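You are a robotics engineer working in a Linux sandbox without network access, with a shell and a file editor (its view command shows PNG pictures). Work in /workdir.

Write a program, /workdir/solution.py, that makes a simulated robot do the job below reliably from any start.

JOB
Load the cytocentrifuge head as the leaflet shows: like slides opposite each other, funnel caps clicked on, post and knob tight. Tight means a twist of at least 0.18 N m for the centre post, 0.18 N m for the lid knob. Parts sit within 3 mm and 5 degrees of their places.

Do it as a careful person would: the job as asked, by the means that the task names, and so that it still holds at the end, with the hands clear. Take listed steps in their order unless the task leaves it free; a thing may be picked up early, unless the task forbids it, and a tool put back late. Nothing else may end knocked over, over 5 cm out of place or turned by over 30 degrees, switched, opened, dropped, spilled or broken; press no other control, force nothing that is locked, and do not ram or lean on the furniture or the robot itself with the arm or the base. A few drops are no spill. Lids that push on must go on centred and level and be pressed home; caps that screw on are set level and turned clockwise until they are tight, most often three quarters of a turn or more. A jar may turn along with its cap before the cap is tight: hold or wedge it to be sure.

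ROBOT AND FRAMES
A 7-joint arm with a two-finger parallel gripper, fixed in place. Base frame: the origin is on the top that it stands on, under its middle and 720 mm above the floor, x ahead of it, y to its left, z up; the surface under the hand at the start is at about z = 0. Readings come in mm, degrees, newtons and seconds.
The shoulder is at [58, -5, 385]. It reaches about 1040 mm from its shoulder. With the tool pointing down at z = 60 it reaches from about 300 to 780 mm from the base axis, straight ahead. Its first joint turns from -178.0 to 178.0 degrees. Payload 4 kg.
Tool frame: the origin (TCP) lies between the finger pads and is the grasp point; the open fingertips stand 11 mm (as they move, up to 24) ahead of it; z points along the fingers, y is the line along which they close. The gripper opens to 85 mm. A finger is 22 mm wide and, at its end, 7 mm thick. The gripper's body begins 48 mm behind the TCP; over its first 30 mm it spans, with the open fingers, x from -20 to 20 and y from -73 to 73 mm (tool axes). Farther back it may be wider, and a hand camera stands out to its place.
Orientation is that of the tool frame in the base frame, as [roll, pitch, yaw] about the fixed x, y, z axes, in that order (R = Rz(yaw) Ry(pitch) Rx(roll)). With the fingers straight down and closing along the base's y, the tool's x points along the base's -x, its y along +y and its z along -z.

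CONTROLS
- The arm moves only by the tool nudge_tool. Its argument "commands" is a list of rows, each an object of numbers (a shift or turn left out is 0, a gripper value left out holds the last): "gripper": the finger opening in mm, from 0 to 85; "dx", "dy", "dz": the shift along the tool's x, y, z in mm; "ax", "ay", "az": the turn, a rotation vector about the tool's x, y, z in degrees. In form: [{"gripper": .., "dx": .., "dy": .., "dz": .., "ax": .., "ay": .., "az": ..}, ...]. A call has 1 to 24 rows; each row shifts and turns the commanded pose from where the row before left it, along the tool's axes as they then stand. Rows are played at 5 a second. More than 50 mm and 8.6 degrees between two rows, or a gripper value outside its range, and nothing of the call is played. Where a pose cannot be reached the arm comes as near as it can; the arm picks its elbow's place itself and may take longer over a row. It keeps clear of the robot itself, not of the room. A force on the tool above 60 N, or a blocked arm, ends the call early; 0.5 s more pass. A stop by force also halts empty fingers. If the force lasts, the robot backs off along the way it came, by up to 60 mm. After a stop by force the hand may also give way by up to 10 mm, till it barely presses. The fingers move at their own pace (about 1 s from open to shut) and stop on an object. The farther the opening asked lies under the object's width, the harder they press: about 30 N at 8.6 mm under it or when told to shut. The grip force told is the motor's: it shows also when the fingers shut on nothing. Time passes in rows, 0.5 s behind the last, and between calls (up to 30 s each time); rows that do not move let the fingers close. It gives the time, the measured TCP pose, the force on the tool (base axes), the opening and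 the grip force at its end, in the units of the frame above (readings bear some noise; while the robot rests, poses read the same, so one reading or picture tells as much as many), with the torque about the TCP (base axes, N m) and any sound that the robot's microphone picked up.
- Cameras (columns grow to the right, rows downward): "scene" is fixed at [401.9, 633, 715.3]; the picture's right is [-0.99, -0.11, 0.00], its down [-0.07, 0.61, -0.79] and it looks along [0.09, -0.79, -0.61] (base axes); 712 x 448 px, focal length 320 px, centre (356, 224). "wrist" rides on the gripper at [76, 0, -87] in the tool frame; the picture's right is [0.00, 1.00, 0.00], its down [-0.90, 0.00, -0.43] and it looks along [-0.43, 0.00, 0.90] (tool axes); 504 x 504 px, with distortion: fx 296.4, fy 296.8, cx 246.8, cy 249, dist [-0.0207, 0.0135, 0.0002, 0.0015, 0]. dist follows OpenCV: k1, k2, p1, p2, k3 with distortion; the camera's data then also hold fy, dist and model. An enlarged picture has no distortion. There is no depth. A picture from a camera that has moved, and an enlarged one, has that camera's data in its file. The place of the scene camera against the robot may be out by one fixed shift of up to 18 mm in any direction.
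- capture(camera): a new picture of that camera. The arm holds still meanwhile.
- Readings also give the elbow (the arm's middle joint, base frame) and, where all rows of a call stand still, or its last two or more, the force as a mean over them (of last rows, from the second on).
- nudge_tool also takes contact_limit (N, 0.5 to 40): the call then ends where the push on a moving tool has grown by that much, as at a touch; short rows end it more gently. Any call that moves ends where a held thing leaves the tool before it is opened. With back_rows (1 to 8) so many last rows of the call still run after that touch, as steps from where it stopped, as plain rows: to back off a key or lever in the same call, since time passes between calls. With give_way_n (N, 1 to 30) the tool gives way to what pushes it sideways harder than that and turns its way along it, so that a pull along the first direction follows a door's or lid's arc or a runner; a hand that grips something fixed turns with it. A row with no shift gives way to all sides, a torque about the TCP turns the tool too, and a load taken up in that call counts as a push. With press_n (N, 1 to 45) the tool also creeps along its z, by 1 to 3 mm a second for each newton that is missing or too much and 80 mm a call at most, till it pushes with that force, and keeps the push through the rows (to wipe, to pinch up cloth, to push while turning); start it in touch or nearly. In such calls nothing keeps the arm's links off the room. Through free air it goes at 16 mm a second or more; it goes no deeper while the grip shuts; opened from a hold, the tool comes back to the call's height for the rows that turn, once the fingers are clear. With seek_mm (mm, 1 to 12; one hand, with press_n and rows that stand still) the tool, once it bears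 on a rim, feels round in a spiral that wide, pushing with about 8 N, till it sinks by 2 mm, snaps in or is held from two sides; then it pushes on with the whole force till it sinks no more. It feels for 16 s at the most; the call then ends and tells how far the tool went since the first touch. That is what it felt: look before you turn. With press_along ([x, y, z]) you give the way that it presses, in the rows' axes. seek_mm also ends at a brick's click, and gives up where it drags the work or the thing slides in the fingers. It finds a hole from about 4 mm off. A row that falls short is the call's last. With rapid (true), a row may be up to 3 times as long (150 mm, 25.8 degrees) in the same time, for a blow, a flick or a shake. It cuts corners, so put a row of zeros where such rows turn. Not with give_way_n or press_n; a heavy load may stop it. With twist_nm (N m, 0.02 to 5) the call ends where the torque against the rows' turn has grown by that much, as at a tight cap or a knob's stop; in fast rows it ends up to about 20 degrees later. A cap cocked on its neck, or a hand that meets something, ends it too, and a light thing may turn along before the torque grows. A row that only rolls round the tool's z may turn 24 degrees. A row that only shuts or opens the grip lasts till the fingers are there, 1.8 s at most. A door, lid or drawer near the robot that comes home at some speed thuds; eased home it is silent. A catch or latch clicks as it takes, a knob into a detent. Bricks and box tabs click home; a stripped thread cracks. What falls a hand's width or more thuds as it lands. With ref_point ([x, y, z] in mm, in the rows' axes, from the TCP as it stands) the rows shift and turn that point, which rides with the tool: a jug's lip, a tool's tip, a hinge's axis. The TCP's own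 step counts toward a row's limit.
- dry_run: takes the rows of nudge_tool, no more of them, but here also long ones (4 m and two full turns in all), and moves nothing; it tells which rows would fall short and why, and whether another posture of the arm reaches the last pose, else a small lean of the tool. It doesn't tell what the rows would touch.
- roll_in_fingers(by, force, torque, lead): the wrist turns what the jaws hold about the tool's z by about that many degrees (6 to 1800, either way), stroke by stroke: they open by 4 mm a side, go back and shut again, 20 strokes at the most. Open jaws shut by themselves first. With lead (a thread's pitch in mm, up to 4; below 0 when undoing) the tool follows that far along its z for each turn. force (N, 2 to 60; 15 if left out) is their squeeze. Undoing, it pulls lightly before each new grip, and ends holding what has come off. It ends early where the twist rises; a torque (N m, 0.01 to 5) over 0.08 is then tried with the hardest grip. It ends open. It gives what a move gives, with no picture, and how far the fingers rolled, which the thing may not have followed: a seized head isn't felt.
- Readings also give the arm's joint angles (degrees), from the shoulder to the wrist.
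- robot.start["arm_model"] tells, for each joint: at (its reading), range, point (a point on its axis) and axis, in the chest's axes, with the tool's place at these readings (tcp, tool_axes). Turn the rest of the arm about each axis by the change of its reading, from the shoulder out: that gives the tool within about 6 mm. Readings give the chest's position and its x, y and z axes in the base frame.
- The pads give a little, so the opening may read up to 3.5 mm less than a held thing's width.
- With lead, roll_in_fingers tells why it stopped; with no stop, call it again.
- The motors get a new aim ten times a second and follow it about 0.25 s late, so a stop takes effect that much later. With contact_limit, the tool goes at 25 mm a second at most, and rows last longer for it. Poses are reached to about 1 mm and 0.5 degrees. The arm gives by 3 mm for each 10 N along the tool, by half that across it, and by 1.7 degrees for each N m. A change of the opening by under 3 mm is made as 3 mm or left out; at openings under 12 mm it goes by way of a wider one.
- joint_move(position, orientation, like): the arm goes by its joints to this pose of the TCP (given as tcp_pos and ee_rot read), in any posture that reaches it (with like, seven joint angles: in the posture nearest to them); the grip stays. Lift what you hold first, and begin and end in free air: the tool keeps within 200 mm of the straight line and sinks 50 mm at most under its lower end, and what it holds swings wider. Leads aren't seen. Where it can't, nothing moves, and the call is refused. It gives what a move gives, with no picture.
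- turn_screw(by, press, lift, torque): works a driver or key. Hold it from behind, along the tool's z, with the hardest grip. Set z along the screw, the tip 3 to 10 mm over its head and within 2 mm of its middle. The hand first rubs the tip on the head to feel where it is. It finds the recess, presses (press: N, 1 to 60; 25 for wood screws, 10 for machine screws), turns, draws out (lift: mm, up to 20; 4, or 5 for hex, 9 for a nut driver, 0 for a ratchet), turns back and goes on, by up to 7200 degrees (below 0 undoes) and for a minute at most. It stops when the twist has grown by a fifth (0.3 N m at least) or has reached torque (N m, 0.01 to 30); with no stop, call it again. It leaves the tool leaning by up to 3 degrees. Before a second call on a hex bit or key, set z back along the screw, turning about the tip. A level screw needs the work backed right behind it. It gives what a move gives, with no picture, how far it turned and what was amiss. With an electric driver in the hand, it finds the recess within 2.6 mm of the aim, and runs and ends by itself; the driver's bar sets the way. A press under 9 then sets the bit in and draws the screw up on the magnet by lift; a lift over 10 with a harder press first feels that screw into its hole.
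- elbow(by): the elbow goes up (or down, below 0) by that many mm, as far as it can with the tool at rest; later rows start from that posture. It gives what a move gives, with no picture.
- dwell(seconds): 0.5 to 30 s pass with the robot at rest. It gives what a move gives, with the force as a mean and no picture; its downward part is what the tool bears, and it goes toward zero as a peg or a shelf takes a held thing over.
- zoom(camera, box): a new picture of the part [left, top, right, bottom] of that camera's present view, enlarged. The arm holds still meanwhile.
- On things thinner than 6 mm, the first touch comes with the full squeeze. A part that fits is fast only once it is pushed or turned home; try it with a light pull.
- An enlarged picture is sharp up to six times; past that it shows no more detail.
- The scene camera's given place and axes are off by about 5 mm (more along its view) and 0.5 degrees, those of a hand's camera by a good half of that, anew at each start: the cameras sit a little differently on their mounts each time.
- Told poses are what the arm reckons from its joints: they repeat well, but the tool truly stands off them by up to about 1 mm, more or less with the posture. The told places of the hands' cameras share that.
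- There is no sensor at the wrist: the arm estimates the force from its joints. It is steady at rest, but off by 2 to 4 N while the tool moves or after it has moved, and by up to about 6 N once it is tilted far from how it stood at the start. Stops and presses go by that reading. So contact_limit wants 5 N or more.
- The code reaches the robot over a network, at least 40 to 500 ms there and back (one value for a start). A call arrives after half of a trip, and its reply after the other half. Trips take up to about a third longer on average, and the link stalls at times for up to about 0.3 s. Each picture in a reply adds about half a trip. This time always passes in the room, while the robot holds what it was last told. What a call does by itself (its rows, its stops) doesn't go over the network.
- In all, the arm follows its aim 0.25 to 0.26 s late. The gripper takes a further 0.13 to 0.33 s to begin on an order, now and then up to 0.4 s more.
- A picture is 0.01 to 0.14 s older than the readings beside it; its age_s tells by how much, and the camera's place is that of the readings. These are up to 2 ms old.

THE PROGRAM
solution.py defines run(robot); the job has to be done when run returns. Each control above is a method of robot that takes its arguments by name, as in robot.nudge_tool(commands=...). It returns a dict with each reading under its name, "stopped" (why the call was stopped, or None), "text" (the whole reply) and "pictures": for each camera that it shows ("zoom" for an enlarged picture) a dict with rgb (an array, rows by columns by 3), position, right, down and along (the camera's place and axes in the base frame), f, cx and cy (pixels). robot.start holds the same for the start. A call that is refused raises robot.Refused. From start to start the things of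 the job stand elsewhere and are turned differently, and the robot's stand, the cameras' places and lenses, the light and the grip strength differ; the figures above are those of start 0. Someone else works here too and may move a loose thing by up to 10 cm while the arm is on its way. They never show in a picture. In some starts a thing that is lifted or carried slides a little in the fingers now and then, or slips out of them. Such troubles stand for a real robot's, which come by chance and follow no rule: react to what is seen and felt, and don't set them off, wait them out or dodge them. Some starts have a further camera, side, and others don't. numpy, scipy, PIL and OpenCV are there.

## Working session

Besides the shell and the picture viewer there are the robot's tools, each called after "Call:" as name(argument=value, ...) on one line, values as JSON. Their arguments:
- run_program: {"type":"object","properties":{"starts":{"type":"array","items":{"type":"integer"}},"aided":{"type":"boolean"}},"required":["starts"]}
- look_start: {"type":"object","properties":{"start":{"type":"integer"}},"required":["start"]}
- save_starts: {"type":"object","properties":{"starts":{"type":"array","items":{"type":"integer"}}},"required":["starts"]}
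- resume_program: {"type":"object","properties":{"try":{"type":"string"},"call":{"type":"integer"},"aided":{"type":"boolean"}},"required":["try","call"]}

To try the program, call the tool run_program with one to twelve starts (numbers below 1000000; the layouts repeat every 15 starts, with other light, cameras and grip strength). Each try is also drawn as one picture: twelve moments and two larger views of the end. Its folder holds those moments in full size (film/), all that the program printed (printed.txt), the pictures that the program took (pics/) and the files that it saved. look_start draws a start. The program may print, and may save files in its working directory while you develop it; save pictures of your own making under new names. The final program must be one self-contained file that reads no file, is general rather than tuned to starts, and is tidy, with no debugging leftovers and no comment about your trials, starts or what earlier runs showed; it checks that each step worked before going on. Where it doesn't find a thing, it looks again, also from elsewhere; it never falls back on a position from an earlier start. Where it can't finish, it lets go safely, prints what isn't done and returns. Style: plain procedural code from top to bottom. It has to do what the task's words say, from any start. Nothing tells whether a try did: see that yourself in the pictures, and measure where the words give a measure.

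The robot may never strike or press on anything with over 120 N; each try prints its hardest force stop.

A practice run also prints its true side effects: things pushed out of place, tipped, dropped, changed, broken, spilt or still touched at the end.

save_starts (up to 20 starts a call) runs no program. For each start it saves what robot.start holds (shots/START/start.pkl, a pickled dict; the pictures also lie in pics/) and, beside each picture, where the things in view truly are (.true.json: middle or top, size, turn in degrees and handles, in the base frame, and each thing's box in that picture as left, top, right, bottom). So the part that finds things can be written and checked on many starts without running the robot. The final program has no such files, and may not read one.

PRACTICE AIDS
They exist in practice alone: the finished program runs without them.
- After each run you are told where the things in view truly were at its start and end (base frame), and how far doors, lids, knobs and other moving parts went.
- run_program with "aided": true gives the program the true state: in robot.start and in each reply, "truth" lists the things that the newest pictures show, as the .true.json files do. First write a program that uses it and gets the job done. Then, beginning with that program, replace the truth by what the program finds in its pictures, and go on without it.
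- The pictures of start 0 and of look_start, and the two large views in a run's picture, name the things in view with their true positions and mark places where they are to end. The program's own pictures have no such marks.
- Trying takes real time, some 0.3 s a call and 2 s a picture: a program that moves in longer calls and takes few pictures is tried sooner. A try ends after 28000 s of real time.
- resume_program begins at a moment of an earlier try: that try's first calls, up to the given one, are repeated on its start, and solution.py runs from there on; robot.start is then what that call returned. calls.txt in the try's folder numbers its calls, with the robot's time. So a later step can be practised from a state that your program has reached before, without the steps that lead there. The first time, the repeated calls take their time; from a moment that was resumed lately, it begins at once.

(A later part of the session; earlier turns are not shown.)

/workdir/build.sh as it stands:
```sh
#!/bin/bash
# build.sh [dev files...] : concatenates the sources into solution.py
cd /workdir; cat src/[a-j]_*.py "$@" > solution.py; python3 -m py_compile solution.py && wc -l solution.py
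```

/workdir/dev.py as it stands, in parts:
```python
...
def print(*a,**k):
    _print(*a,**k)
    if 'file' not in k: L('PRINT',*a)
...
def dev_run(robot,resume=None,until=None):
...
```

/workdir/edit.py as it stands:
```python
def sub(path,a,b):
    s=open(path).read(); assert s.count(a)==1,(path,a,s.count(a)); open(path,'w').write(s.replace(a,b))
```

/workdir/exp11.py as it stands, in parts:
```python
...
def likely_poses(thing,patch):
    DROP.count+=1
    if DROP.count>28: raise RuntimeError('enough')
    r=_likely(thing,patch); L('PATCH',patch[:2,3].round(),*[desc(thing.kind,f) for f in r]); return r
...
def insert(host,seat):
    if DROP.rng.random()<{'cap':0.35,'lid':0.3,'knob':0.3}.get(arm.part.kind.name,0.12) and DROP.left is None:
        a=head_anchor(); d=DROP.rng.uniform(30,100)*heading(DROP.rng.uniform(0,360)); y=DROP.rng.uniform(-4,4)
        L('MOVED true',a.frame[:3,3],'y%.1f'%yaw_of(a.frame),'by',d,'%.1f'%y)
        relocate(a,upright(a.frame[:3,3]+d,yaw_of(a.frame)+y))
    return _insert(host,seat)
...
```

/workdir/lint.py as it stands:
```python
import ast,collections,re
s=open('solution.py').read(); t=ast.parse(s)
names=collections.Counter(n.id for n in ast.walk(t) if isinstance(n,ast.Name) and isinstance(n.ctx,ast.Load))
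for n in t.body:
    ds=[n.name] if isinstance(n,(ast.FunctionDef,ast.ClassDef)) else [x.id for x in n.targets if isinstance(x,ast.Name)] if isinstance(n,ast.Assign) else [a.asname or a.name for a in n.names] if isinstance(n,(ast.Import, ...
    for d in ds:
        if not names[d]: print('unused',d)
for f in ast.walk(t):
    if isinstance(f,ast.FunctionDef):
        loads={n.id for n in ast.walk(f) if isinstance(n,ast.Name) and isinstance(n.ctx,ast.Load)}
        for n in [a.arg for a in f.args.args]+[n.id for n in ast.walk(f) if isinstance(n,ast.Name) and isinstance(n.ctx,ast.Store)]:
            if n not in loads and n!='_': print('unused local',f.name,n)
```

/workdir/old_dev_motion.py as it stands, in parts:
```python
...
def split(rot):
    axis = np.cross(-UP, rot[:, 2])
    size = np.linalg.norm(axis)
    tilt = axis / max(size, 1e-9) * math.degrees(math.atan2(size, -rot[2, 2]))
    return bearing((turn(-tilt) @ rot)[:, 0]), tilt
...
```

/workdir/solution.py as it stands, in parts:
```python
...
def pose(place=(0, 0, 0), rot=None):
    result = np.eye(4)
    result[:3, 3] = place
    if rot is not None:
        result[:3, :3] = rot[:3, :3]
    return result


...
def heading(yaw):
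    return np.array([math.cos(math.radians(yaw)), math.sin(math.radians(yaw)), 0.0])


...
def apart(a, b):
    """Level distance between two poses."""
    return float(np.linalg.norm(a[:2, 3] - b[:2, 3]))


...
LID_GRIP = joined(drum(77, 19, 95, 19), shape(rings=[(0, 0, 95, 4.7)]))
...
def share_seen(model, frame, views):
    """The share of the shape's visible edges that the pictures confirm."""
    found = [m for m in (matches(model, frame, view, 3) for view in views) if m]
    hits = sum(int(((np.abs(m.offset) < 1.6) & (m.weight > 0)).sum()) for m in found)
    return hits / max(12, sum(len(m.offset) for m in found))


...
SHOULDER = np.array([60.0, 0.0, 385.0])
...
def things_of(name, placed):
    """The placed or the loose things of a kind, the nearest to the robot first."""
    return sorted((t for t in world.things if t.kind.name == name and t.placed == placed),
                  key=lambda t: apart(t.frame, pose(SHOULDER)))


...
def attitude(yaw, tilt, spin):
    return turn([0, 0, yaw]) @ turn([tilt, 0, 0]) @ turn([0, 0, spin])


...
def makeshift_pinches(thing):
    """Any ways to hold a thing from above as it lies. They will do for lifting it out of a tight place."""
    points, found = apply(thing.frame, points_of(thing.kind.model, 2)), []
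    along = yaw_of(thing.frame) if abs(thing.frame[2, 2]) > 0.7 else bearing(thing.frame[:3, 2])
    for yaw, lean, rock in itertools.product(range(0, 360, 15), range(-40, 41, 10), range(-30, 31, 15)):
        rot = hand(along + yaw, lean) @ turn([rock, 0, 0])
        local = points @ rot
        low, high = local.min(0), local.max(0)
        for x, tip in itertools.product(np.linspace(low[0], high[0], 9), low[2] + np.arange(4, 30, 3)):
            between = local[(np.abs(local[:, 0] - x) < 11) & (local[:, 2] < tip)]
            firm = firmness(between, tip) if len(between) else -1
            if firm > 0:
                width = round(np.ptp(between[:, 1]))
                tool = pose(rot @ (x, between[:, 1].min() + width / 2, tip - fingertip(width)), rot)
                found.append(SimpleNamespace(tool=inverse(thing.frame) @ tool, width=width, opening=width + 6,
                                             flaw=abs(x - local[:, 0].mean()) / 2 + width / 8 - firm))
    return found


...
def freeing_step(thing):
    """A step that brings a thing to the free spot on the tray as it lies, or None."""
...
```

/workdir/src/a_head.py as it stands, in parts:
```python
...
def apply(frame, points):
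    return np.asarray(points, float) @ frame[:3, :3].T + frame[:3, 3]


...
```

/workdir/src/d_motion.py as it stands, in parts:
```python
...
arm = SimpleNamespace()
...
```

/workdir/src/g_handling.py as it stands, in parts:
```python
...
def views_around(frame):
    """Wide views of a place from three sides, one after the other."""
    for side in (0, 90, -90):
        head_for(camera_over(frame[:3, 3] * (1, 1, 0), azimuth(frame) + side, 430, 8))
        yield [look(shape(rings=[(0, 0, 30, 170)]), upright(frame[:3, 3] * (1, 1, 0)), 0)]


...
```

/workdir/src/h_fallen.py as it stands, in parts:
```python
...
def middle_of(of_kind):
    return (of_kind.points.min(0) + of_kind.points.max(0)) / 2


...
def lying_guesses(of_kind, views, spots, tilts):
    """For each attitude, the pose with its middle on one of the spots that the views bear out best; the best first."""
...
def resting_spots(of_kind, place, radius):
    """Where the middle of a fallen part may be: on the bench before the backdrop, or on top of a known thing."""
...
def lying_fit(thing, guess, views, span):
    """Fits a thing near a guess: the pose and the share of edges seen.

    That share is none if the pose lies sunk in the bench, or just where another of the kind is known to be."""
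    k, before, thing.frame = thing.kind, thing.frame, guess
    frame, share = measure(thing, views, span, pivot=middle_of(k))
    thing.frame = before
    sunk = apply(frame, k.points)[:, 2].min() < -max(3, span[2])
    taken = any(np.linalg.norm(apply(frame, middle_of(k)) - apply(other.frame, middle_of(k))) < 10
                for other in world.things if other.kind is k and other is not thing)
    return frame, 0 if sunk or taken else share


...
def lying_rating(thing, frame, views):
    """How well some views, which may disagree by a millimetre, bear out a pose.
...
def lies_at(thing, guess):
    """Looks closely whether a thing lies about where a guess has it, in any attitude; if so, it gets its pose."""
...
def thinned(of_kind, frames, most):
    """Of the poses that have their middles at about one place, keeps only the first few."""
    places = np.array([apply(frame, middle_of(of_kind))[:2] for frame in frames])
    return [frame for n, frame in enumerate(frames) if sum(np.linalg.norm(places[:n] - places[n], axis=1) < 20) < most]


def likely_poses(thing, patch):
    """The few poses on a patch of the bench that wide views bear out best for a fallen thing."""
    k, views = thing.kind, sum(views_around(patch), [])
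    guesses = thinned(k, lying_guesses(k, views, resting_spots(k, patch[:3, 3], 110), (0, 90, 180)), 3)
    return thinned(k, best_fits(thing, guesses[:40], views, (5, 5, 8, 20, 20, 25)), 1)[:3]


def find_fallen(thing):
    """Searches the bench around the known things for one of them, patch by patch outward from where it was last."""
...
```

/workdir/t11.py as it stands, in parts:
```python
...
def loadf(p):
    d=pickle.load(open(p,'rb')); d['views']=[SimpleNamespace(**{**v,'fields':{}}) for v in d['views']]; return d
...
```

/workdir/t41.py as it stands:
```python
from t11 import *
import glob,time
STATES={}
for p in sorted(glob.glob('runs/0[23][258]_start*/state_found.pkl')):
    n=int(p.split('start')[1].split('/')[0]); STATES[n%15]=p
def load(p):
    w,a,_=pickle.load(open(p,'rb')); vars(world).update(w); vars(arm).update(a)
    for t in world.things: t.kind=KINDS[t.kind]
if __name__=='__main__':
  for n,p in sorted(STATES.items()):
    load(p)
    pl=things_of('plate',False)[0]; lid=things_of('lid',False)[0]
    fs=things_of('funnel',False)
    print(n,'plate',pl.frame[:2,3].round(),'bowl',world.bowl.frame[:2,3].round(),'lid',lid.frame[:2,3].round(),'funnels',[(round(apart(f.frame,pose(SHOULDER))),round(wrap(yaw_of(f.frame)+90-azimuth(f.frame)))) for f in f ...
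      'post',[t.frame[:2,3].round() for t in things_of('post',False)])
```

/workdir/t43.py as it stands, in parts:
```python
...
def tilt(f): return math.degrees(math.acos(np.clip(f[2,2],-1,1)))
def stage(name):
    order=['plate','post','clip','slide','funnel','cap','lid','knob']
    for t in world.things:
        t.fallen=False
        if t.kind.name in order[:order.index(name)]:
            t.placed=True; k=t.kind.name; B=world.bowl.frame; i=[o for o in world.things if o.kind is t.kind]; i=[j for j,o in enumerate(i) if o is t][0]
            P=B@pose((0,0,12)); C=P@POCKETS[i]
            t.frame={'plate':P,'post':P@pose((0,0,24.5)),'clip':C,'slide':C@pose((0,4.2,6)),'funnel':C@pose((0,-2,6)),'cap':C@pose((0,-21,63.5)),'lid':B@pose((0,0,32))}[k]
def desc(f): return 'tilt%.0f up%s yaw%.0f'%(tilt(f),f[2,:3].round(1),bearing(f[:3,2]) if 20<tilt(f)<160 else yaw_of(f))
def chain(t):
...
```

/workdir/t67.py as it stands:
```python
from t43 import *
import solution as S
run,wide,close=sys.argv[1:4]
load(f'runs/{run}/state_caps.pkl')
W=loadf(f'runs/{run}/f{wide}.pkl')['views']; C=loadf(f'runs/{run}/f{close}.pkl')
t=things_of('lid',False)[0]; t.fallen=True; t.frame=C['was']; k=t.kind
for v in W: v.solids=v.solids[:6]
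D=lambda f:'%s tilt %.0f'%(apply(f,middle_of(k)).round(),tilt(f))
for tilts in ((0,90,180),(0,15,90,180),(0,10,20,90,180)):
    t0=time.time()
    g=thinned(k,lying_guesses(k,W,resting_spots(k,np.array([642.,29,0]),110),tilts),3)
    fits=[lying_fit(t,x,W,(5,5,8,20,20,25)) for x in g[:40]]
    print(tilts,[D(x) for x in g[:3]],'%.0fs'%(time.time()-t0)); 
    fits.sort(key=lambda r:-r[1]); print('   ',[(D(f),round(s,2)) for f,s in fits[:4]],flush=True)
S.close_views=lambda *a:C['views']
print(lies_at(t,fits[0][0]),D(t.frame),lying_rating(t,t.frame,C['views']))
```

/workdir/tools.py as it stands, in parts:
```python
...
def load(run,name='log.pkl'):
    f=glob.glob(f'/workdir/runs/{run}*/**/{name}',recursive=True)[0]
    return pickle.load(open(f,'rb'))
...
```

```bash
cd /workdir && cat src/c_vision.py
```

```text
# ---------------------------------------------------------------- matching a shape to pictures
# A view holds a picture without distortion, its camera's pose (x right, y down, z along) and the
# solids that stand in its way.

def project(view, points):
    local = (points - view.camera[:3, 3]) @ view.camera[:3, :3]
    return local[..., :2] / np.maximum(local[..., 2:], 1.0) * view.focal + view.centre


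def unproject(view, pixels, z):
    """Where the rays through these pixels meet the level z."""
    flat = (np.asarray(pixels, float) - view.centre) / view.focal
    rays = np.concatenate([flat, np.ones_like(flat[..., :1])], -1) @ view.camera[:3, :3].T
    return view.camera[:3, 3] + rays * ((z - view.camera[2, 3]) / np.minimum(rays[..., 2:], -1e-3))


def inside(view, pixels, margin=0):
    height, width = view.image.shape[:2]
    return ((pixels >= margin) & (pixels <= np.array([width, height]) - 1 - margin)).all(-1)


def hidden(points, eye, solids):
    result = np.zeros(points.shape[:-1], bool)
    for planes in solids:
        start = points @ planes[:, :3].T + planes[:, 3] + 0.06
        slope = (eye - points) @ planes[:, :3].T
        crossing = -start / np.where(np.abs(slope) < 1e-9, 1e-9, slope)
        enter = np.where(slope <= -1e-9, crossing, 0).max(-1).clip(0)
        leave = np.where(slope > -1e-9, crossing, 1).min(-1).clip(None, 1)
        result |= enter < leave
    return result


def outline(model, frame, view, length=22, samples=8):
    """The shape's edges that a view shows, in pieces of about that many pixels: (piece, sample, xyz)."""
    eye = apply(inverse(frame), view.camera[:3, 3])
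    step = length * np.linalg.norm(eye - 30 * UP) / view.focal
    lines = list(model.lines)
    for x, y, z0, r0, z1, r1 in model.drums:
        to_eye = eye - (x, y, z0)
        cosine = (r0 + (r1 - r0) / (z1 - z0) * to_eye[2]) / max(np.linalg.norm(to_eye[:2]), 1e-6)
        for side in (-1, 1) if abs(cosine) < 0.9 else ():
            out = heading(bearing(to_eye) + side * math.degrees(math.acos(cosine)))
            lines.append(np.array([(x, y, z0) + r0 * out, (x, y, z1) + r1 * out]))
    pieces = [np.zeros((0, samples, 3))]
    for a, b in lines:
        count = max(1, round(np.linalg.norm(b - a) / step))
        share = (np.arange(count * samples) + 1.5) / (count * samples + 2)
        pieces.append((a + share[:, None] * (b - a)).reshape(count, samples, 3))
    straight = np.concatenate(pieces)
    touching = sum((straight @ planes[:, :3].T + planes[:, 3]).max(-1).mean(-1) < 0.02 for planes in model.solids)
    pieces = [straight[np.broadcast_to(touching < 2, len(straight))]]
    for x, y, z, radius in model.rings:
        count = max(6, round(2 * math.pi * radius / step))
        angle = np.arange(count * samples) * 2 * math.pi / (count * samples)
        ring = np.stack([x + radius * np.cos(angle), y + radius * np.sin(angle), np.full_like(angle, z)], -1)
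        pieces.append(ring.reshape(count, samples, 3))
    pieces = np.concatenate(pieces)
    pixels = project(view, apply(frame, pieces))
    keep = inside(view, pixels, 3).all(1) & (np.linalg.norm(pixels[:, -1] - pixels[:, 0], axis=-1) > length / 5)
    pieces = pieces[keep]
    solids = model.solids + moved_solids(view.solids, inverse(frame))
    return pieces[~hidden(pieces[:, [0, samples // 2, -1]], eye, solids).any(1)]


def edge_field(view, blur):
    """Edge directions as the cosine and sine of twice the angle, near 1 in size on any clear edge."""
    if not view.fields:
        smooth = cv2.GaussianBlur(view.image.astype(np.float32), (0, 0), 1.1)
        gx, gy = cv2.Sobel(smooth, -1, 1, 0), cv2.Sobel(smooth, -1, 0, 1)
        energy = (gx * gx + gy * gy).sum(-1)
        field = np.dstack([(gx * gx - gy * gy).sum(-1), (2 * gx * gy).sum(-1)])
        view.fields[0] = (field / (energy + 6 * np.median(energy[::2, ::2]) + 1e-3)[..., None]).astype(np.float16)
    if blur not in view.fields:
        view.fields[blur] = cv2.GaussianBlur(view.fields[0].astype(np.float32), (0, 0), blur).astype(np.float16)
    return view.fields[blur]


def agreement(view, pieces, rots, places, blur):
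    """For each trial pose: how well the picture's edges run along the pieces."""
    if len(pieces) == 0:
        return np.zeros(len(rots))
    height, width = view.image.shape[:2]
    axes = view.camera[:3, :3].T
    to_camera = np.dstack([axes @ rots, (places - view.camera[:3, 3]) @ axes.T]).astype(np.float32)
    ends = np.vstack([np.concatenate([pieces[:, 0], pieces[:, -1]]).T, np.ones(2 * len(pieces))]).astype(np.float32)
    x, y, z = (to_camera[:, axis] @ ends for axis in range(3))
    scale = np.float32(view.focal) / np.maximum(z, 1)
    (u0, u1), (v0, v1) = np.hsplit(x * scale, 2), np.hsplit(y * scale, 2)
    column = ((u0 + u1) / 2 + float(view.centre[0])).round().astype(int)
    row = ((v0 + v1) / 2 + float(view.centre[1])).round().astype(int)
    seen = (column >= 0) & (column < width) & (row >= 0) & (row < height)
    field = edge_field(view, blur).reshape(-1, 2).take((row * width + column) * seen, axis=0).astype(np.float32)
    du, dv = u1 - u0, v1 - v0
    value = (field[..., 0] * (dv * dv - du * du) - field[..., 1] * 2 * du * dv) / (du * du + dv * dv + 1e-9)
    return (value * seen).sum(1)


def varied(frame, changes, pivot):
    """Rotations and places of a pose after changes (shift, turn about a pivot), all in its own axes."""
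    rots = frame[:3, :3] @ turn(changes[:, 3:])
    return rots, apply(frame, changes[:, :3] + pivot) - rots @ pivot


def changed(frame, change, pivot):
    rots, places = varied(frame, np.array([change]), pivot)
    return pose(places[0], rots[0])


def search(model, frame, views, span, pivot):
    """The best pose within a span about a guess, by a random search that narrows step by step."""
    random = np.random.default_rng(0)
    outlines = [outline(model, frame, view, 12, 2) for view in views]
    outlines = [pieces[random.permutation(len(pieces))[:170]] for pieces in outlines]
    changes = random.uniform(-1, 1, (3000, 6)) * span
    changes[:500] *= 0.3
    for blur, spread, count in ((4, 0.12, 50), (2.5, 0.06, 25), (1.5, 0.03, 10), (1, 0.015, 4), (1, 0, 1)):
        rots, places = varied(frame, changes, pivot)
        score = sum(agreement(view, pieces, rots, places, blur) for view, pieces in zip(views, outlines))
        best = changes[np.argsort(-score)[:count]]
        changes = np.vstack([best, best[np.arange(1000) % count] + random.normal(0, spread, (1000, 6)) * span])
        changes = changes.clip(-1.3 * span, 1.3 * span)
    return changed(frame, best[0], pivot)


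def find_edges(view, points, window):
    """For each piece: its normal, the offset of the edge found near it, and a weight."""
    pixels = project(view, points)
    along = pixels[:, -1] - pixels[:, 0]
    normal = along[:, ::-1] * (1, -1) / np.linalg.norm(along, axis=1, keepdims=True)
    offsets = np.arange(-window - 4, window + 5)
    grid = (pixels[:, :, None] + normal[:, None, None] * offsets[:, None]).astype(np.float32)
    strips = cv2.remap(view.image.astype(np.float32), grid.reshape(len(points), -1, 2), None, cv2.INTER_LINEAR,
                       borderMode=cv2.BORDER_REPLICATE).reshape(len(points), -1, len(offsets), 3)
    slope = np.linalg.norm(gaussian_filter1d(strips.mean(1), 1.0, axis=1, order=1), axis=-1)
    before, here, after = slope[:, 3:-5], slope[:, 4:-4], slope[:, 5:-3]
    floor = np.percentile(slope, 25) * 2.5 + 0.15
    strength = np.where((here > before) & (here >= after) & (here > floor), here / (here + 2 * floor), 0)
    pick = (strength * np.exp(-(offsets[4:-4] / window) ** 2)).argmax(1)
    rows = np.arange(len(points))
    a, b, c = before[rows, pick], here[rows, pick], after[rows, pick]
    offset = offsets[4:-4][pick] + (0.5 * (a - c) / np.minimum(a - 2 * b + c, -1e-6)).clip(-0.5, 0.5)
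    return normal, offset, strength[rows, pick]


def matches(model, frame, view, window):
    pieces = outline(model, frame, view)
    if len(pieces) == 0:
        return None
    normal, offset, weight = find_edges(view, apply(frame, pieces), window)
    return SimpleNamespace(view=view, points=pieces.mean(1), normal=normal, offset=offset, weight=weight,
                           goal=project(view, apply(frame, pieces.mean(1))) + normal * offset[:, None])


def misses(match, frame, view):
    return ((project(view, apply(frame, match.points)) - match.goal) * match.normal).sum(1) * match.weight


def share_seen(model, frame, views):
    """The share of the shape's visible edges that the pictures confirm."""
    found = [m for m in (matches(model, frame, view, 3) for view in views) if m]
    hits = sum(int(((np.abs(m.offset) < 1.6) & (m.weight > 0)).sum()) for m in found)
    return hits / max(12, sum(len(m.offset) for m in found))


def refine(model, guess, frame, views, span, pivot):
    """Draws a pose near a guess onto the edges next to it; tells the share of the shape's edges seen there."""
    back = inverse(guess) @ frame
    change = np.concatenate([apply(back, pivot) - pivot, rotvec(back)])
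    free = span > 0
    axes = np.diag(span)[free]

    def residuals(step):
        values = change + step @ axes
        trial = changed(guess, values, pivot)
        return np.concatenate([misses(m, trial, m.view) for m in found] + [values[free] / span[free]])

    for window in (5, 3, 3):
        found = [m for m in (matches(model, frame, view, window) for view in views) if m]
        step = least_squares(residuals, np.zeros(len(axes)), bounds=(-0.35, 0.35), loss="soft_l1", f_scale=0.4).x
        change = change + step @ axes
        frame = changed(guess, change, pivot)
    return frame, share_seen(model, frame, views)


def fit(model, guess, views, span, pivot=(0, 0, 0)):
    """The pose of a shape near a guess, and the share of its edges seen there.

    The span gives how far the guess may be off: along and about the shape's own x, y and z."""
    span, pivot = np.array(span, float), np.array(pivot, float)
    starts = (search(model, guess, views, span, pivot), guess)
    return max((refine(model, guess, start, views, span, pivot) for start in starts), key=lambda result: result[1])


def mount_error_from(sights, frame):
    """How the camera truly sits, and the pose of one upright thing, from its matches in several views."""
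    def unpack(values):
        return pose(values[:3], turn(values[3:6])), frame @ upright(values[6:9], values[9])

    def residuals(values):
        error, trial = unpack(values)
        for match in sights:
            match.view.camera = match.view.told @ error
        return np.concatenate([misses(m, trial, m.view) for m in sights] + [values / likely])

    likely = (3, 3, 5, 0.4, 0.4, 0.4, 50, 50, 0.1, 50)
    return unpack(least_squares(residuals, np.zeros(10), loss="soft_l1", f_scale=1.5).x)
```

```bash
cd /workdir && sed -i 's/^for tilts in .*/for tilts in ((0,25,90,180),(0,12,24,90,180),(0,10,20,30,90,180)):/' t67.py && OMP_NUM_THREADS=1 timeout 550 python3 t67.py 044_start61 596 660
```

```text
(0, 25, 90, 180) ['[644.  28.  70.] tilt 0', '[640.  48. 110.] tilt 25', '[665.  42. 110.] tilt 25'] 34s
    [('[639.  48. 107.] tilt 25', 0.76), ('[639.  48. 108.] tilt 25', 0.75), ('[643.  28.  74.] tilt 0', 0.67), ('[650.   5.  87.] tilt 18', 0.61)]
(0, 12, 24, 90, 180) ['[644.  28.  70.] tilt 0', '[654.  34.  70.] tilt 12', '[654.  31.  70.] tilt 12'] 42s
    [('[643.  28.  74.] tilt 0', 0.67), ('[652.  26.  77.] tilt 9', 0.62), ('[627.  30.  89.] tilt 14', 0.61), ('[653.  29.  78.] tilt 11', 0.6)]
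(0, 10, 20, 30, 90, 180) ['[644.  28.  70.] tilt 0', '[640.  38.  70.] tilt 10', '[648.  38.  70.] tilt 10'] 57s
    [('[643.  28.  74.] tilt 0', 0.67), ('[641.  40.  79.] tilt 15', 0.63), ('[646.  37.  73.] tilt 9', 0.58), ('[655. -37.  93.] tilt 98', 0.54)]
False [642.  29. 217.] tilt 0 0.43527716186252774
```

```bash
cd /workdir && cat > e1.py <<'EOF'
from edit import sub
sub('src/h_fallen.py','''    places = np.array([apply(frame, middle_of(of_kind))[:2] for frame in frames])
''','''    places = np.array([apply(frame, middle_of(of_kind)) * (1, 1, 0.5) for frame in frames])
''')
sub('src/h_fallen.py','''    """The few poses on a patch of the bench that wide views bear out best for a fallen thing."""
    k, views = thing.kind, sum(views_around(patch), [])
    guesses = thinned(k, lying_guesses(k, views, resting_spots(k, patch[:3, 3], 110), (0, 90, 180)), 3)
''','''    """The few poses on a patch of the bench that wide views bear out best for a fallen thing.

    A broad part may also rest aslant on other things."""
    k, views = thing.kind, sum(views_around(patch), [])
    tilts = (0, 12, 24, 90, 180) if k.radius > 50 else (0, 90, 180)
    guesses = thinned(k, lying_guesses(k, views, resting_spots(k, patch[:3, 3], 110), tilts), 3)
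''')
EOF
python3 e1.py && ./build.sh && python3 lint.py && sed -i 's/^for tilts in .*/for tilts in ((0,10,20,30,90,180),(0,12,24,90,180)):/' t67.py && cat >> t67.py <<'EOF'
t.shunned=[]; chain(t)
EOF
OMP_NUM_THREADS=1 timeout 550 python3 t67.py 044_start61 596 660; sed -n '657,663p' runs/044_start61/calls.txt | cut -c1-120; grep -h "DROP\|LIES" runs/044_start*/log.txt | grep -c True
```

```text
1867 solution.py
unused run
(0, 10, 20, 30, 90, 180) ['[644.  28.  70.] tilt 0', '[640.  38.  70.] tilt 10', '[648.  38.  70.] tilt 10'] 63s
    [('[639.  49. 108.] tilt 24', 0.72), ('[639.  49. 108.] tilt 24', 0.71), ('[643.  28.  74.] tilt 0', 0.67), ('[641.  40.  79.] tilt 15', 0.63)]
(0, 12, 24, 90, 180) ['[644.  28.  70.] tilt 0', '[654.  34.  70.] tilt 12', '[654.  31.  70.] tilt 12'] 46s
    [('[639.  48. 107.] tilt 25', 0.75), ('[639.  48. 108.] tilt 25', 0.74), ('[643.  28.  74.] tilt 0', 0.67), ('[661.  20.  91.] tilt 16', 0.66)]
True [639.  48. 108.] tilt 25 0.8989105132745054
   tilt25 up[-0.4 -0.1  0.9] yaw97 w 38 flaw -18 lean 31/15 roll 4/22 -> tilt0 up[0. 0. 1.] yaw90 [ 753. -273.   -1.] 12s
657 1686.5 s nudge_tool
658 1687.9 s nudge_tool
659 1692.3 s nudge_tool
660 1694.1 s nudge_tool
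661 1695.8 s nudge_tool
662 1695.9 s zoom
663 1699.7 s nudge_tool
48
```

```bash
cd /workdir && cat > t69.py <<'EOF'
from t43 import *
import solution as S, inspect as I
load('runs/044_start66/state_slides.pkl')
C=loadf('runs/044_start66/f302.pkl')
stage('cap'); t=things_of('funnel',True)[-1]; t.placed=False; t.fallen=True; t.shunned=[]; k=t.kind
src=I.getsource(S.makeshift_pinches)
rng=np.random.default_rng(int(sys.argv[1]))
frames=[C['frame']] if sys.argv[1]=='0' else []
for r in (880,920,950):
  for att in ((81,62),(89,-81),(90,180)):
    rot=attitude(rng.uniform(0,360),*att); p=SHOULDER+r*heading(-12)-rot@middle_of(k)
    frames.append(pose((*p[:2],4-(k.points@rot[2]).min()),rot))
for f in frames:
    t.frame=f; res=[]
    for lim in (40,60):
        exec(src.replace('range(-40, 41, 10)',f'range(-{lim},{lim+1},10)'),vars(S))
        t0=time.time(); st=freeing_step(t)
        res.append(('w%d flaw%.0f lean %.0f'%(st[1].width,st[1].flaw,180-tilt(st[0]@st[1].tool)) if st else None,'%.0fs'%(time.time()-t0)))
    print(round(apart(pose(apply(f,middle_of(k))),pose(SHOULDER))),desc(f),res,flush=True)
EOF
export OMP_NUM_THREADS=1; (timeout 570 python3 t69.py 1 > o1.txt 2>&1 &); timeout 560 python3 t69.py 0; sleep 10; cat o1.txt
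```

```text
880 tilt90 up[ 1.  -0.1 -0. ] yaw-10 [('w33 flaw-49 lean 33', '4s'), ('w33 flaw-49 lean 33', '5s')]
880 tilt81 up[0.9 0.5 0.2] yaw139 [('w35 flaw-56 lean 40', '4s'), ('w35 flaw-56 lean 40', '6s')]
880 tilt89 up[-1.   0.2  0. ] yaw7 [('w29 flaw-45 lean 42', '4s'), ('w28 flaw-52 lean 52', '5s')]
880 tilt90 up[ 0. -1.  0.] yaw-75 [('w52 flaw-54 lean 40', '6s'), ('w52 flaw-54 lean 40', '8s')]
920 tilt81 up[0.9 0.5 0.2] yaw-84 [('w54 flaw-54 lean 42', '4s'), ('w54 flaw-54 lean 42', '6s')]
920 tilt89 up[-1.   0.2  0. ] yaw-157 [('w32 flaw-55 lean 42', '4s'), ('w32 flaw-55 lean 42', '5s')]
920 tilt90 up[ 0. -1.  0.] yaw-121 [('w54 flaw-53 lean 40', '5s'), ('w54 flaw-53 lean 40', '6s')]
950 tilt81 up[0.9 0.5 0.2] yaw128 [('w31 flaw-43 lean 48', '3s'), ('w29 flaw-43 lean 50', '5s')]
950 tilt89 up[-1.   0.2  0. ] yaw173 [('w34 flaw-43 lean 42', '4s'), ('w33 flaw-56 lean 52', '5s')]
950 tilt90 up[ 0. -1.  0.] yaw106 [(None, '3s'), ('w54 flaw-51 lean 50', '5s')]
880 tilt81 up[0.9 0.5 0.2] yaw94 [('w31 flaw-51 lean 30', '4s'), ('w31 flaw-51 lean 30', '6s')]
880 tilt89 up[-1.   0.2  0. ] yaw-108 [('w52 flaw-54 lean 30', '4s'), ('w52 flaw-54 lean 30', '6s')]
880 tilt90 up[ 0. -1.  0.] yaw-38 [('w12 flaw-52 lean 40', '5s'), ('w12 flaw-52 lean 40', '7s')]
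920 tilt81 up[0.9 0.5 0.2] yaw-108 [('w55 flaw-49 lean 42', '4s'), ('w55 flaw-54 lean 52', '6s')]
920 tilt89 up[-1.   0.2  0. ] yaw22 [('w26 flaw-28 lean 36', '3s'), ('w26 flaw-28 lean 36', '5s')]
920 tilt90 up[ 0. -1.  0.] yaw62 [('w54 flaw-52 lean 40', '4s'), ('w54 flaw-52 lean 40', '6s')]
950 tilt81 up[0.9 0.5 0.2] yaw-152 [(None, '3s'), ('w35 flaw-33 lean 56', '5s')]
950 tilt89 up[-1.   0.2  0. ] yaw57 [('w31 flaw-30 lean 48', '3s'), ('w54 flaw-53 lean 50', '5s')]
950 tilt90 up[ 0. -1.  0.] yaw108 [('w24 flaw-30 lean 48', '3s'), ('w54 flaw-51 lean 50', '6s')]
```

```bash
cd /workdir && python3 -c "
from edit import sub
sub('src/h_fallen.py','range(-40, 41, 10), range(-30, 31, 15)','range(-60, 61, 10), range(-30, 31, 15)')" && python3 - <<'EOF'
import pickle,base64
st=open('/workdir/runs/044_start61/state_caps.pkl','rb').read()
was=pickle.load(open('/workdir/runs/044_start61/f660.pkl','rb'))['was']
open('/workdir/exp12.py','w').write('''
import base64
_restore=restore
def restore(robot,path):
    open(path,'wb').write(base64.b64decode(%r))
    _restore(robot,path); t=things_of('lid',False)[0]; t.home=t.frame; t.fallen=True; t.frame=np.array(%r); arm.aim,arm.aim_known=arm.tool,False
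def run(robot): dev_run(robot,resume='in_caps.pkl')
'''%(base64.b64encode(st),was.tolist()))
EOF
./build.sh dev.py exp12.py && cd /tmp/chk && python3 -c "
import sys; sys.path.insert(0,'/workdir'); import solution as S; print('ok')"
```

```text
1981 solution.py
ok
```

Call:
resume_program(try="044_start61", call=660, aided=true)

```text
start 61: the program ran to its end; ended at 3002 s after 315 calls; force stops 0; side effects: none; picture: runs/045_start61/film.png
truly, at the start (base frame, mm): rotor bowl middle [556.0, -9.0, 26.0], turned 140.0 degrees; carrier plate middle [357.0, 124.0, 16.0], turned 136.0 degrees; slide clip middle [532.0, 218.0, 33.0], turned 136.0 degrees; cell slide middle [489.0, 174.0, 42.0], turned 136.0 degrees; sample funnel middle [934.0, -197.0, 37.0], turned 132.0 degrees; slide clip middle [482.0, 267.0, 33.0], turned 136.0 degrees; cell slide middle [389.0, 271.0, 42.0], turned 136.0 degrees; sample funnel middle [887.0, -145.0, 37.0], turned 132.0 degrees; slide clip middle [432.0, 316.0, 33.0], turned 136.0 degrees; cell slide middle [439.0, 223.0, 42.0], turned 136.0 degrees; sample funnel middle [840.0, -94.0, 37.0], turned 132.0 degrees; slide clip middle [382.0, 365.0, 33.0], turned 136.0 degrees; cell slide middle [339.0, 320.0, 42.0], turned 136.0 degrees; sample funnel middle [793.0, -42.0, 37.0], turned 132.0 degrees; rotor lid middle [754.0, -273.0, 52.0], turned 132.0 degrees; funnel cap middle [724.0, -91.0, 10.0], turned 132.0 degrees
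truly, at the end (base frame, mm): rotor bowl middle [643.0, 28.0, 26.0], turned 139.0 degrees; carrier plate middle [644.0, 28.0, 24.0], turned 139.0 degrees; slide clip middle [591.0, 74.0, 47.0], turned 49.0 degrees; cell slide middle [595.0, -28.0, 62.0], turned 139.0 degrees; sample funnel middle [1030.0, -192.0, 11.0], turned 99.0 degrees; slide clip middle [598.0, -25.0, 47.0], turned 139.0 degrees; cell slide middle [700.0, -20.0, 62.0], turned -131.0 degrees; sample funnel middle [603.0, 64.0, 57.0], turned 49.0 degrees; slide clip middle [690.0, 81.0, 47.0], turned -41.0 degrees; cell slide middle [693.0, 84.0, 62.0], turned -41.0 degrees; sample funnel middle [680.0, 68.0, 57.0], turned -41.0 degrees; slide clip middle [697.0, -18.0, 47.0], turned -131.0 degrees; cell slide middle [588.0, 78.0, 62.0], turned 49.0 degrees; sample funnel middle [685.0, -8.0, 57.0], turned -131.0 degrees; rotor lid middle [750.0, -273.0, 52.0], turned 131.0 degrees; funnel cap middle [607.0, 60.0, 87.0], turned 93.0 degrees
the fingers did not close on the lid
the fingers did not close on the lid
the fingers did not close on the lid
the fingers did not close on the lid
the fingers did not close on the lid
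the fingers did not close on the lid
the fingers did not close on the lid
the fingers did not close on the lid
the fingers did not close on the lid
the fingers did not close on the lid
the fingers did not close on the lid
the fingers did not close on the lid
the fingers did not close on the lid
the fingers did not close on the lid
the fingers did not close on the lid
the fingers did not close on the lid
the fingers did not close on the lid
the fingers did not close on the lid
the fingers did not close on the lid
the fingers did not close on the lid
the fingers did not close on the lid
the fingers did not close on the lid
the fingers did not close on the lid
the fingers did not close on the lid
the fallen lid cannot be stood up
not done: lid, knob
real 3214 s
```

```bash
cd /workdir && grep -v FIT runs/045_start61/log.txt | sed -n '4,42p' | cut -c1-190; grep "LIES" runs/045_start61/log.txt | sed -n '2p'
```

```text
658 nudge_tool 3  t1703/1608 [642.4  45.1 340.3] F [1.  0.2 1.5] Tz 0.08 op 0.0 23.0 J [ 14  41  21  60 -14  81 -83] 
660 nudge_tool 18  t1739/1688 [663.6  29.1 230.2] F [ 0.   3.1 -0.7] Tz -0.01 op 85.2 0.0 J [ 3 49  1 64 -1 67  0] 
662 nudge_tool 17  t1743/1692 [641.1   6.9 231.1] F [ 1.3  1.  -0.3] Tz 0.03 op 85.2 0.1 J [ 13  47  25  72 -19  66 -85] 
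664 nudge_tool 24  t1748/1696 [638.1  44.  230.9] F [0.7 2.3 1.2] Tz 0.22 op 85.2 0.1 J [ -5  47 -19  71  16  65  65] 
665 nudge_tool 6  t1750/1697 [638.1  48.3 230.6] F [0.  1.4 1.3] Tz -0.06 op 85.2 0.1 J [ -8  48 -24  70  20  66  85] 
666 LIES 61 lid [643.  28.  75.] True [643.  28.  77.] tilt0 up[-0.  0.  1.] low33.4 0.66
666 REGRASP lid w 38 op 47.0 flaw -18 lean 15/15 -> [ 753. -273.   50.] tilt0 up[0. 0. 1.] low7.0
667 nudge_tool 20  t1782/1745 [625.7  28.2 176.9] F [ 1.8  2.3 -0.4] Tz 0.00 op 47.2 0.0 J [ 5 40  3 97 -1 28 -2] 
668 nudge_tool 5 {'contact_limit': 12} t1785/1747 [639.   28.2 123.6] F [ 2.1  0.6 -0.5] Tz 0.06 op 47.2 0.1 J [ 4 47  2 96 -2 22 -1] 
669 nudge_tool 3  t1787/1751 [639.4  27.9 123.8] F [ 0.6  0.4 -0.3] Tz 0.17 op 24.0 28.7 J [ 4 47  2 95 -2 22 -2] 
670 nudge_tool 3  t1789/1753 [639.4  28.7 123.7] F [ 0.1  0.8 -0.1] Tz -0.02 op 46.8 0.0 J [ 5 47  2 95 -2 22 -2] 
671 nudge_tool 4  t1790/1754 [624.9  29.  176.5] F [-1.   2.4  2. ] Tz -0.12 op 46.8 0.0 J [ 5 40  3 97 -2 28 -2] 
671 PRINT the fingers did not close on the lid
672 nudge_tool 8  t1792/1756 [664.6  29.7 233.4] F [ 1.1  0.4 -0.1] Tz 0.19 op 85.2 0.1 J [ 4 48  2 64 -2 67  1] 
674 nudge_tool 17  t1796/1760 [640.7   7.2 233.1] F [-1.1  1.5 -2. ] Tz -0.01 op 85.2 0.0 J [ 14  46  26  72 -20  66 -84] 
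676 nudge_tool 24  t1802/1764 [638.1  45.4 232.9] F [ 0.3 -0.3 -0.6] Tz 0.04 op 85.2 0.2 J [ -6  47 -20  70  16  65  72] 
677 nudge_tool 5  t1803/1765 [637.9  49.2 233.1] F [-0.8 -0.3  0.4] Tz 0.12 op 85.2 0.0 J [ -7  48 -24  71  19  66  85] 
678 LIES 94 lid [643.  28.  77.] True [643.  28.  77.] tilt0 up[0.01 0.   1.  ] low33.1 0.62
678 REGRASP lid w 38 op 47.0 flaw -18 lean 15/15 -> [ 753. -273.   50.] tilt0 up[0. 0. 1.] low7.0
679 nudge_tool 24  t1837/1815 [642.6  47.1 233. ] F [-2.4 -0.2  1.7] Tz 0.25 op 47.2 0.1 J [ 27  46  28  76  -8  58 -71] 
680 nudge_tool 7  t1839/1817 [643.1  47.1 176.8] F [-0.4  0.8  3.3] Tz 0.04 op 47.2 0.2 J [ 28  55  33  72 -13  61 -91] 
681 nudge_tool 5 {'contact_limit': 12} t1843/1819 [642.3  32.1 123.5] F [-0.6  1.8  1.9] Tz 0.28 op 47.2 0.1 J [ 27  59  32  74 -14  55 -90] 
682 nudge_tool 3  t1844/1823 [643.   32.2 123.6] F [0.9 3.  3. ] Tz 0.28 op 24.0 29.0 J [ 27  59  32  74 -14  55 -90] 
683 nudge_tool 3  t1846/1825 [643.1  32.2 123.5] F [-1.3  1.6 -1.2] Tz 0.31 op 46.8 0.0 J [ 27  59  32  73 -14  55 -90] 
684 nudge_tool 4  t1848/1826 [643.7  47.  176.8] F [-1.3  2.1  0.6] Tz 0.19 op 46.8 0.0 J [ 29  55  35  71 -14  62 -90] 
684 PRINT the fingers did not close on the lid
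685 nudge_tool 19  t1852/1829 [664.7  30.1 233.3] F [-1.6 -0.1 -0.7] Tz 0.10 op 85.2 0.0 J [ 5 48  4 64 -3 67  2] 
687 nudge_tool 17  t1856/1833 [640.9   7.5 232.9] F [ 0.7 -0.1 -0.7] Tz 0.13 op 85.2 0.1 J [ 15  47  28  72 -22  66 -83] 
689 nudge_tool 24  t1861/1837 [637.9  43.  232.6] F [0.  0.1 0.3] Tz 0.11 op 85.2 0.0 J [ -4  46 -16  71  13  65  67] 
690 nudge_tool 6  t1863/1839 [638.   48.4 233. ] F [0.5 1.7 2.6] Tz 0.14 op 85.2 0.1 J [ -6  47 -22  71  18  65  86] 
691 LIES 126 lid [643.  28.  77.] True [643.  28.  77.] tilt0 up[ 0.   -0.01  1.  ] low33.2 0.66
691 REGRASP lid w 38 op 47.0 flaw -18 lean 30/30 -> [ 753. -273.   50.] tilt0 up[0. 0. 1.] low7.0
692 nudge_tool 24  t1894/1884 [612.8  46.1 169.5] F [-1.5  0.   2.1] Tz 0.31 op 47.2 0.0 J [ 40  44  36 109 -12  11 -36] 
693 nudge_tool 2  t1895/1885 [612.5  45.4 170.1] F [-1.9  1.5  2.1] Tz 0.16 op 47.2 0.1 J [ 40  44  35 109 -12  11 -36] 
694 nudge_tool 5 {'contact_limit': 12} t1899/1887 [637.6  31.7 121.8] F [ 0.6  2.  -1.5] Tz 0.01 op 47.2 0.0 J [ 34  51  31 106 -12   6 -36] 
695 nudge_tool 3  t1900/1891 [637.3  31.3 121.9] F [-0.2 -0.3 -0.9] Tz 0.10 op 24.0 28.7 J [ 34  51  31 106 -12   7 -36] 
696 nudge_tool 3  t1902/1893 [637.3  31.3 121.9] F [-0.7  2.3  0.8] Tz -0.07 op 46.8 0.0 J [ 34  51  31 106 -12   7 -36] 
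697 nudge_tool 4  t1903/1894 [612.5  45.6 169.5] F [-2.3  3.1  1.6] Tz 0.02 op 46.8 0.0 J [ 40  45  36 109 -12  11 -36] 
697 PRINT the fingers did not close on the lid
678 LIES 94 lid [643.  28.  77.] True [643.  28.  77.] tilt0 up[0.01 0.   1.  ] low33.1 0.62
```

```bash
cd /workdir && cat > e1.py <<'EOF'
from edit import sub
sub('src/h_fallen.py','''    That share is none if the pose lies sunk in the bench, or just where another of the kind is known to be."""
''','''    That share is none if the pose lies sunk in the bench, or just where another of the kind is known to be.
    The lid's seal looks like the bowl's rim, so its grip has to show as well."""
''')
sub('src/h_fallen.py','''    thing.frame = before
    sunk =''','''    thing.frame = before
    if k.name == "lid":
        share = min(share, share_seen(LID_GRIP, frame, views))
    sunk =''')
EOF
python3 e1.py && ./build.sh && python3 lint.py && cat > t70.py <<'EOF'
from t43 import *
import solution as S, re
jobs=[(p.split('/')[1],int(l.split()[2]),'True' in l) for p in sorted(glob.glob('runs/04[245]_*/log.txt')) for l in open(p) if ' LIES ' in l and ' lid ' in l and ('True' in l or 'LIES 660 ' in l)]
jobs=[j for j in jobs if not j[0].startswith('045') or j[1]<130]
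for run,n,was_ok in jobs[int(sys.argv[1])::2]:
    load('runs/%s/state_caps.pkl'%run.replace('045','044'))
    C=loadf(f'runs/{run}/f{n:03d}.pkl')
    t=things_of('lid',False)[0]; t.fallen=True; t.frame=C['was']; k=t.kind
    S.close_views=lambda *a:C['views']
    old=lying_rating(t,C['frame'],C['views'])
    ok=lies_at(t,C['guess'])
    print(run,n,was_ok,'old pose now rates %.2f'%old,'->',ok,apply(t.frame,middle_of(k)).round(),'tilt %.0f'%tilt(t.frame),flush=True)
EOF
export OMP_NUM_THREADS=1; (timeout 400 python3 t70.py 1 > o1.txt 2>&1 &); timeout 400 python3 t70.py 0; sed -i 's/^for tilts in .*/for tilts in ((0,12,24,90,180),):/' t67.py; timeout 170 python3 t67.py 044_start61 596 660; cat o1.txt
```

```text
1870 solution.py
unused run
042_start88 358 True old pose now rates 0.92 -> True [ 720. -315.   56.] tilt 0
044_start71 890 True old pose now rates 0.88 -> False [ 655. -123.  222.] tilt 0
044_start73 564 True old pose now rates 0.75 -> True [527. -30.  84.] tilt 1
045_start61 61 True old pose now rates 0.25 -> False [642.  29. 217.] tilt 0
045_start61 126 True old pose now rates 0.29 -> False [643.  28.  77.] tilt 0
(0, 12, 24, 90, 180) ['[644.  28.  70.] tilt 0', '[654.  34.  70.] tilt 12', '[654.  31.  70.] tilt 12'] 64s
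    [('[639.  48. 107.] tilt 25', 0.75), ('[639.  48. 108.] tilt 25', 0.74), ('[549.  75. 124.] tilt 96', 0.47), ('[653.  29.  78.] tilt 11', 0.43)]
True [639.  48. 108.] tilt 25 0.8989105132745054
   tilt25 up[-0.4 -0.1  0.9] yaw97 w 38 flaw -18 lean 31/15 roll 4/22 -> tilt0 up[0. 0. 1.] yaw90 [ 753. -273.   -1.] 15s
044_start61 660 False old pose now rates 0.06 -> False [642.  29. 217.] tilt 0
044_start71 918 True old pose now rates 0.98 -> True [ 796. -290.   56.] tilt 0
044_start73 592 True old pose now rates 0.97 -> True [ 723. -317.   55.] tilt 0
045_start61 94 True old pose now rates 0.35 -> False [643.  28.  77.] tilt 0
```

```bash
cd /workdir && grep "LIES 890" runs/044_start71/log.txt; python3 -c "
from edit import sub
sub('src/h_fallen.py','share = min(share, share_seen(LID_GRIP, frame, views))','share = (share + share_seen(LID_GRIP, frame, views)) / 2')" && ./build.sh; export OMP_NUM_THREADS=1; (timeout 400 python3 t70.py 1 > o1.txt 2>&1 &); timeout 400 python3 t70.py 0;  timeout 170 python3 t67.py 044_start61 596 660; cat o1.txt
```

```text
742 LIES 890 lid [631. -94.  61.] True [633. -97.  79.] tilt14 up[-0.15  0.18  0.97] low14.3 0.89
1870 solution.py
042_start88 358 True old pose now rates 0.94 -> True [ 720. -315.   56.] tilt 0
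044_start71 890 True old pose now rates 0.90 -> False [ 655. -123.  222.] tilt 0
044_start73 564 True old pose now rates 0.80 -> True [527. -30.  84.] tilt 1
045_start61 61 True old pose now rates 0.47 -> False [642.  29. 217.] tilt 0
045_start61 126 True old pose now rates 0.51 -> False [643.  28.  77.] tilt 0
(0, 12, 24, 90, 180) ['[644.  28.  70.] tilt 0', '[654.  34.  70.] tilt 12', '[654.  31.  70.] tilt 12'] 66s
    [('[639.  48. 107.] tilt 25', 0.87), ('[639.  48. 108.] tilt 25', 0.85), ('[653.  29.  78.] tilt 11', 0.51), ('[549.  75. 124.] tilt 96', 0.49)]
True [639.  48. 108.] tilt 25 0.9662684434504394
   tilt25 up[-0.4 -0.1  0.9] yaw97 w 38 flaw -18 lean 31/15 roll 4/22 -> tilt0 up[0. 0. 1.] yaw90 [ 753. -273.   -1.] 18s
044_start61 660 False old pose now rates 0.25 -> False [642.  29. 217.] tilt 0
044_start71 918 True old pose now rates 0.99 -> True [ 796. -290.   56.] tilt 0
044_start73 592 True old pose now rates 1.00 -> True [ 723. -317.   55.] tilt 0
045_start61 94 True old pose now rates 0.54 -> False [643.  28.  77.] tilt 0
```

```bash
cd /workdir && grep "PATCH" runs/044_start71/log.txt | awk '$1>725 && $1<745' | cut -c1-200; grep "PATCH" runs/044_start73/log.txt | tail -3 | cut -c1-200; w1=$(grep "FIT" runs/044_start71/log.txt | awk '$4=="lying_fit" && $5=="lid"{print $3; exit}'); w2=$(grep "FIT" runs/044_start73/log.txt | awk '$4=="lying_fit" && $5=="lid"{print $3; exit}'); sed -i 's/np.array(\[642.,29,0\])/apply(t.frame,middle_of(k))/; /chain(t)/d' t67.py; export OMP_NUM_THREADS=1; (timeout 300 python3 t67.py 044_start73 $w2 564 > o1.txt 2>&1 &); timeout 300 python3 t67.py 044_start71 $w1 890; sleep 15; cat o1.txt
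```

```text
735 PATCH [ 655. -123.] [631. -94.  61.] tilt166 up[-0.15 -0.2  -0.97] low14.2 [ 672. -211.   87.] tilt91 up[ 0.    1.   -0.02] low-7.0 [676. -32.  89.] tilt100 up[-0.04  0.98 -0.17] low1.9
342 PATCH [256.  97.] [286.  14.  23.] tilt89 up[ 0.02 -1.    0.02] low6.0 [226.  43.   7.] tilt90 up[ 0.97  0.24 -0.01] low-5.0 [203.  26.   9.] tilt100 up[-0.98  0.04 -0.17] low-8.0
579 PATCH [526. -31.] [527. -31.  64.] tilt178 up[ 0.02  0.02 -1.  ] low19.6 [ 596. -106.  121.] tilt91 up[-0.    1.   -0.01] low27.1 [552.  29. 136.] tilt104 up[-0.03  0.97 -0.25] low53.5
634 PATCH [367. 106.] [348. 122.  16.] tilt2 up[-0.02 -0.02  1.  ] low4.8 [463.  49.  30.] tilt108 up[ 0.02  0.95 -0.31] low10.5
(0, 12, 24, 90, 180) ['[633. -97.  80.] tilt 12', '[629. -97.  80.] tilt 12', '[636. -90.  70.] tilt 12'] 54s
    [('[633. -98.  77.] tilt 13', 0.87), ('[633. -97.  78.] tilt 14', 0.86), ('[633. -97.  75.] tilt 14', 0.68), ('[ 620. -227.  101.] tilt 91', 0.48)]
True [633. -97.  79.] tilt 14 0.9933362252619604
(0, 12, 24, 90, 180) ['[528. -29.  60.] tilt 180', '[528. -32.  70.] tilt 0', '[535. -18. 140.] tilt 12'] 74s
    [('[528. -31.  82.] tilt 1', 0.75), ('[ 596. -106.  121.] tilt 91', 0.59), ('[609. -98. 120.] tilt 90', 0.53), ('[535. -26.  80.] tilt 9', 0.51)]
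```

```bash
cd /workdir && python3 lint.py; sed -e 's/^CHANCE=.*/CHANCE=dict(clip=0.0,funnel=0.15,knob=0.0,post=0.0,cap=0.25,plate=1,lid=1,slide=0)/' -e "s/    if DROP.rng.random()<{'cap'/    if 0 and DROP.rng.random()<{'cap'/" -e 's/DROP.count>28/DROP.count>16/' exp11.py > exp13.py && ./build.sh dev.py exp13.py && cd /tmp/chk && python3 -c "
import sys; sys.path.insert(0,'/workdir'); import solution as S; print(S.DROP, S.CHANCE)"
```

```text
unused run
2017 solution.py
namespace(rng=None, left=None, count=0) {'clip': 0.0, 'funnel': 0.15, 'knob': 0.0, 'post': 0.0, 'cap': 0.25, 'plate': 1, 'lid': 1, 'slide': 0}
```

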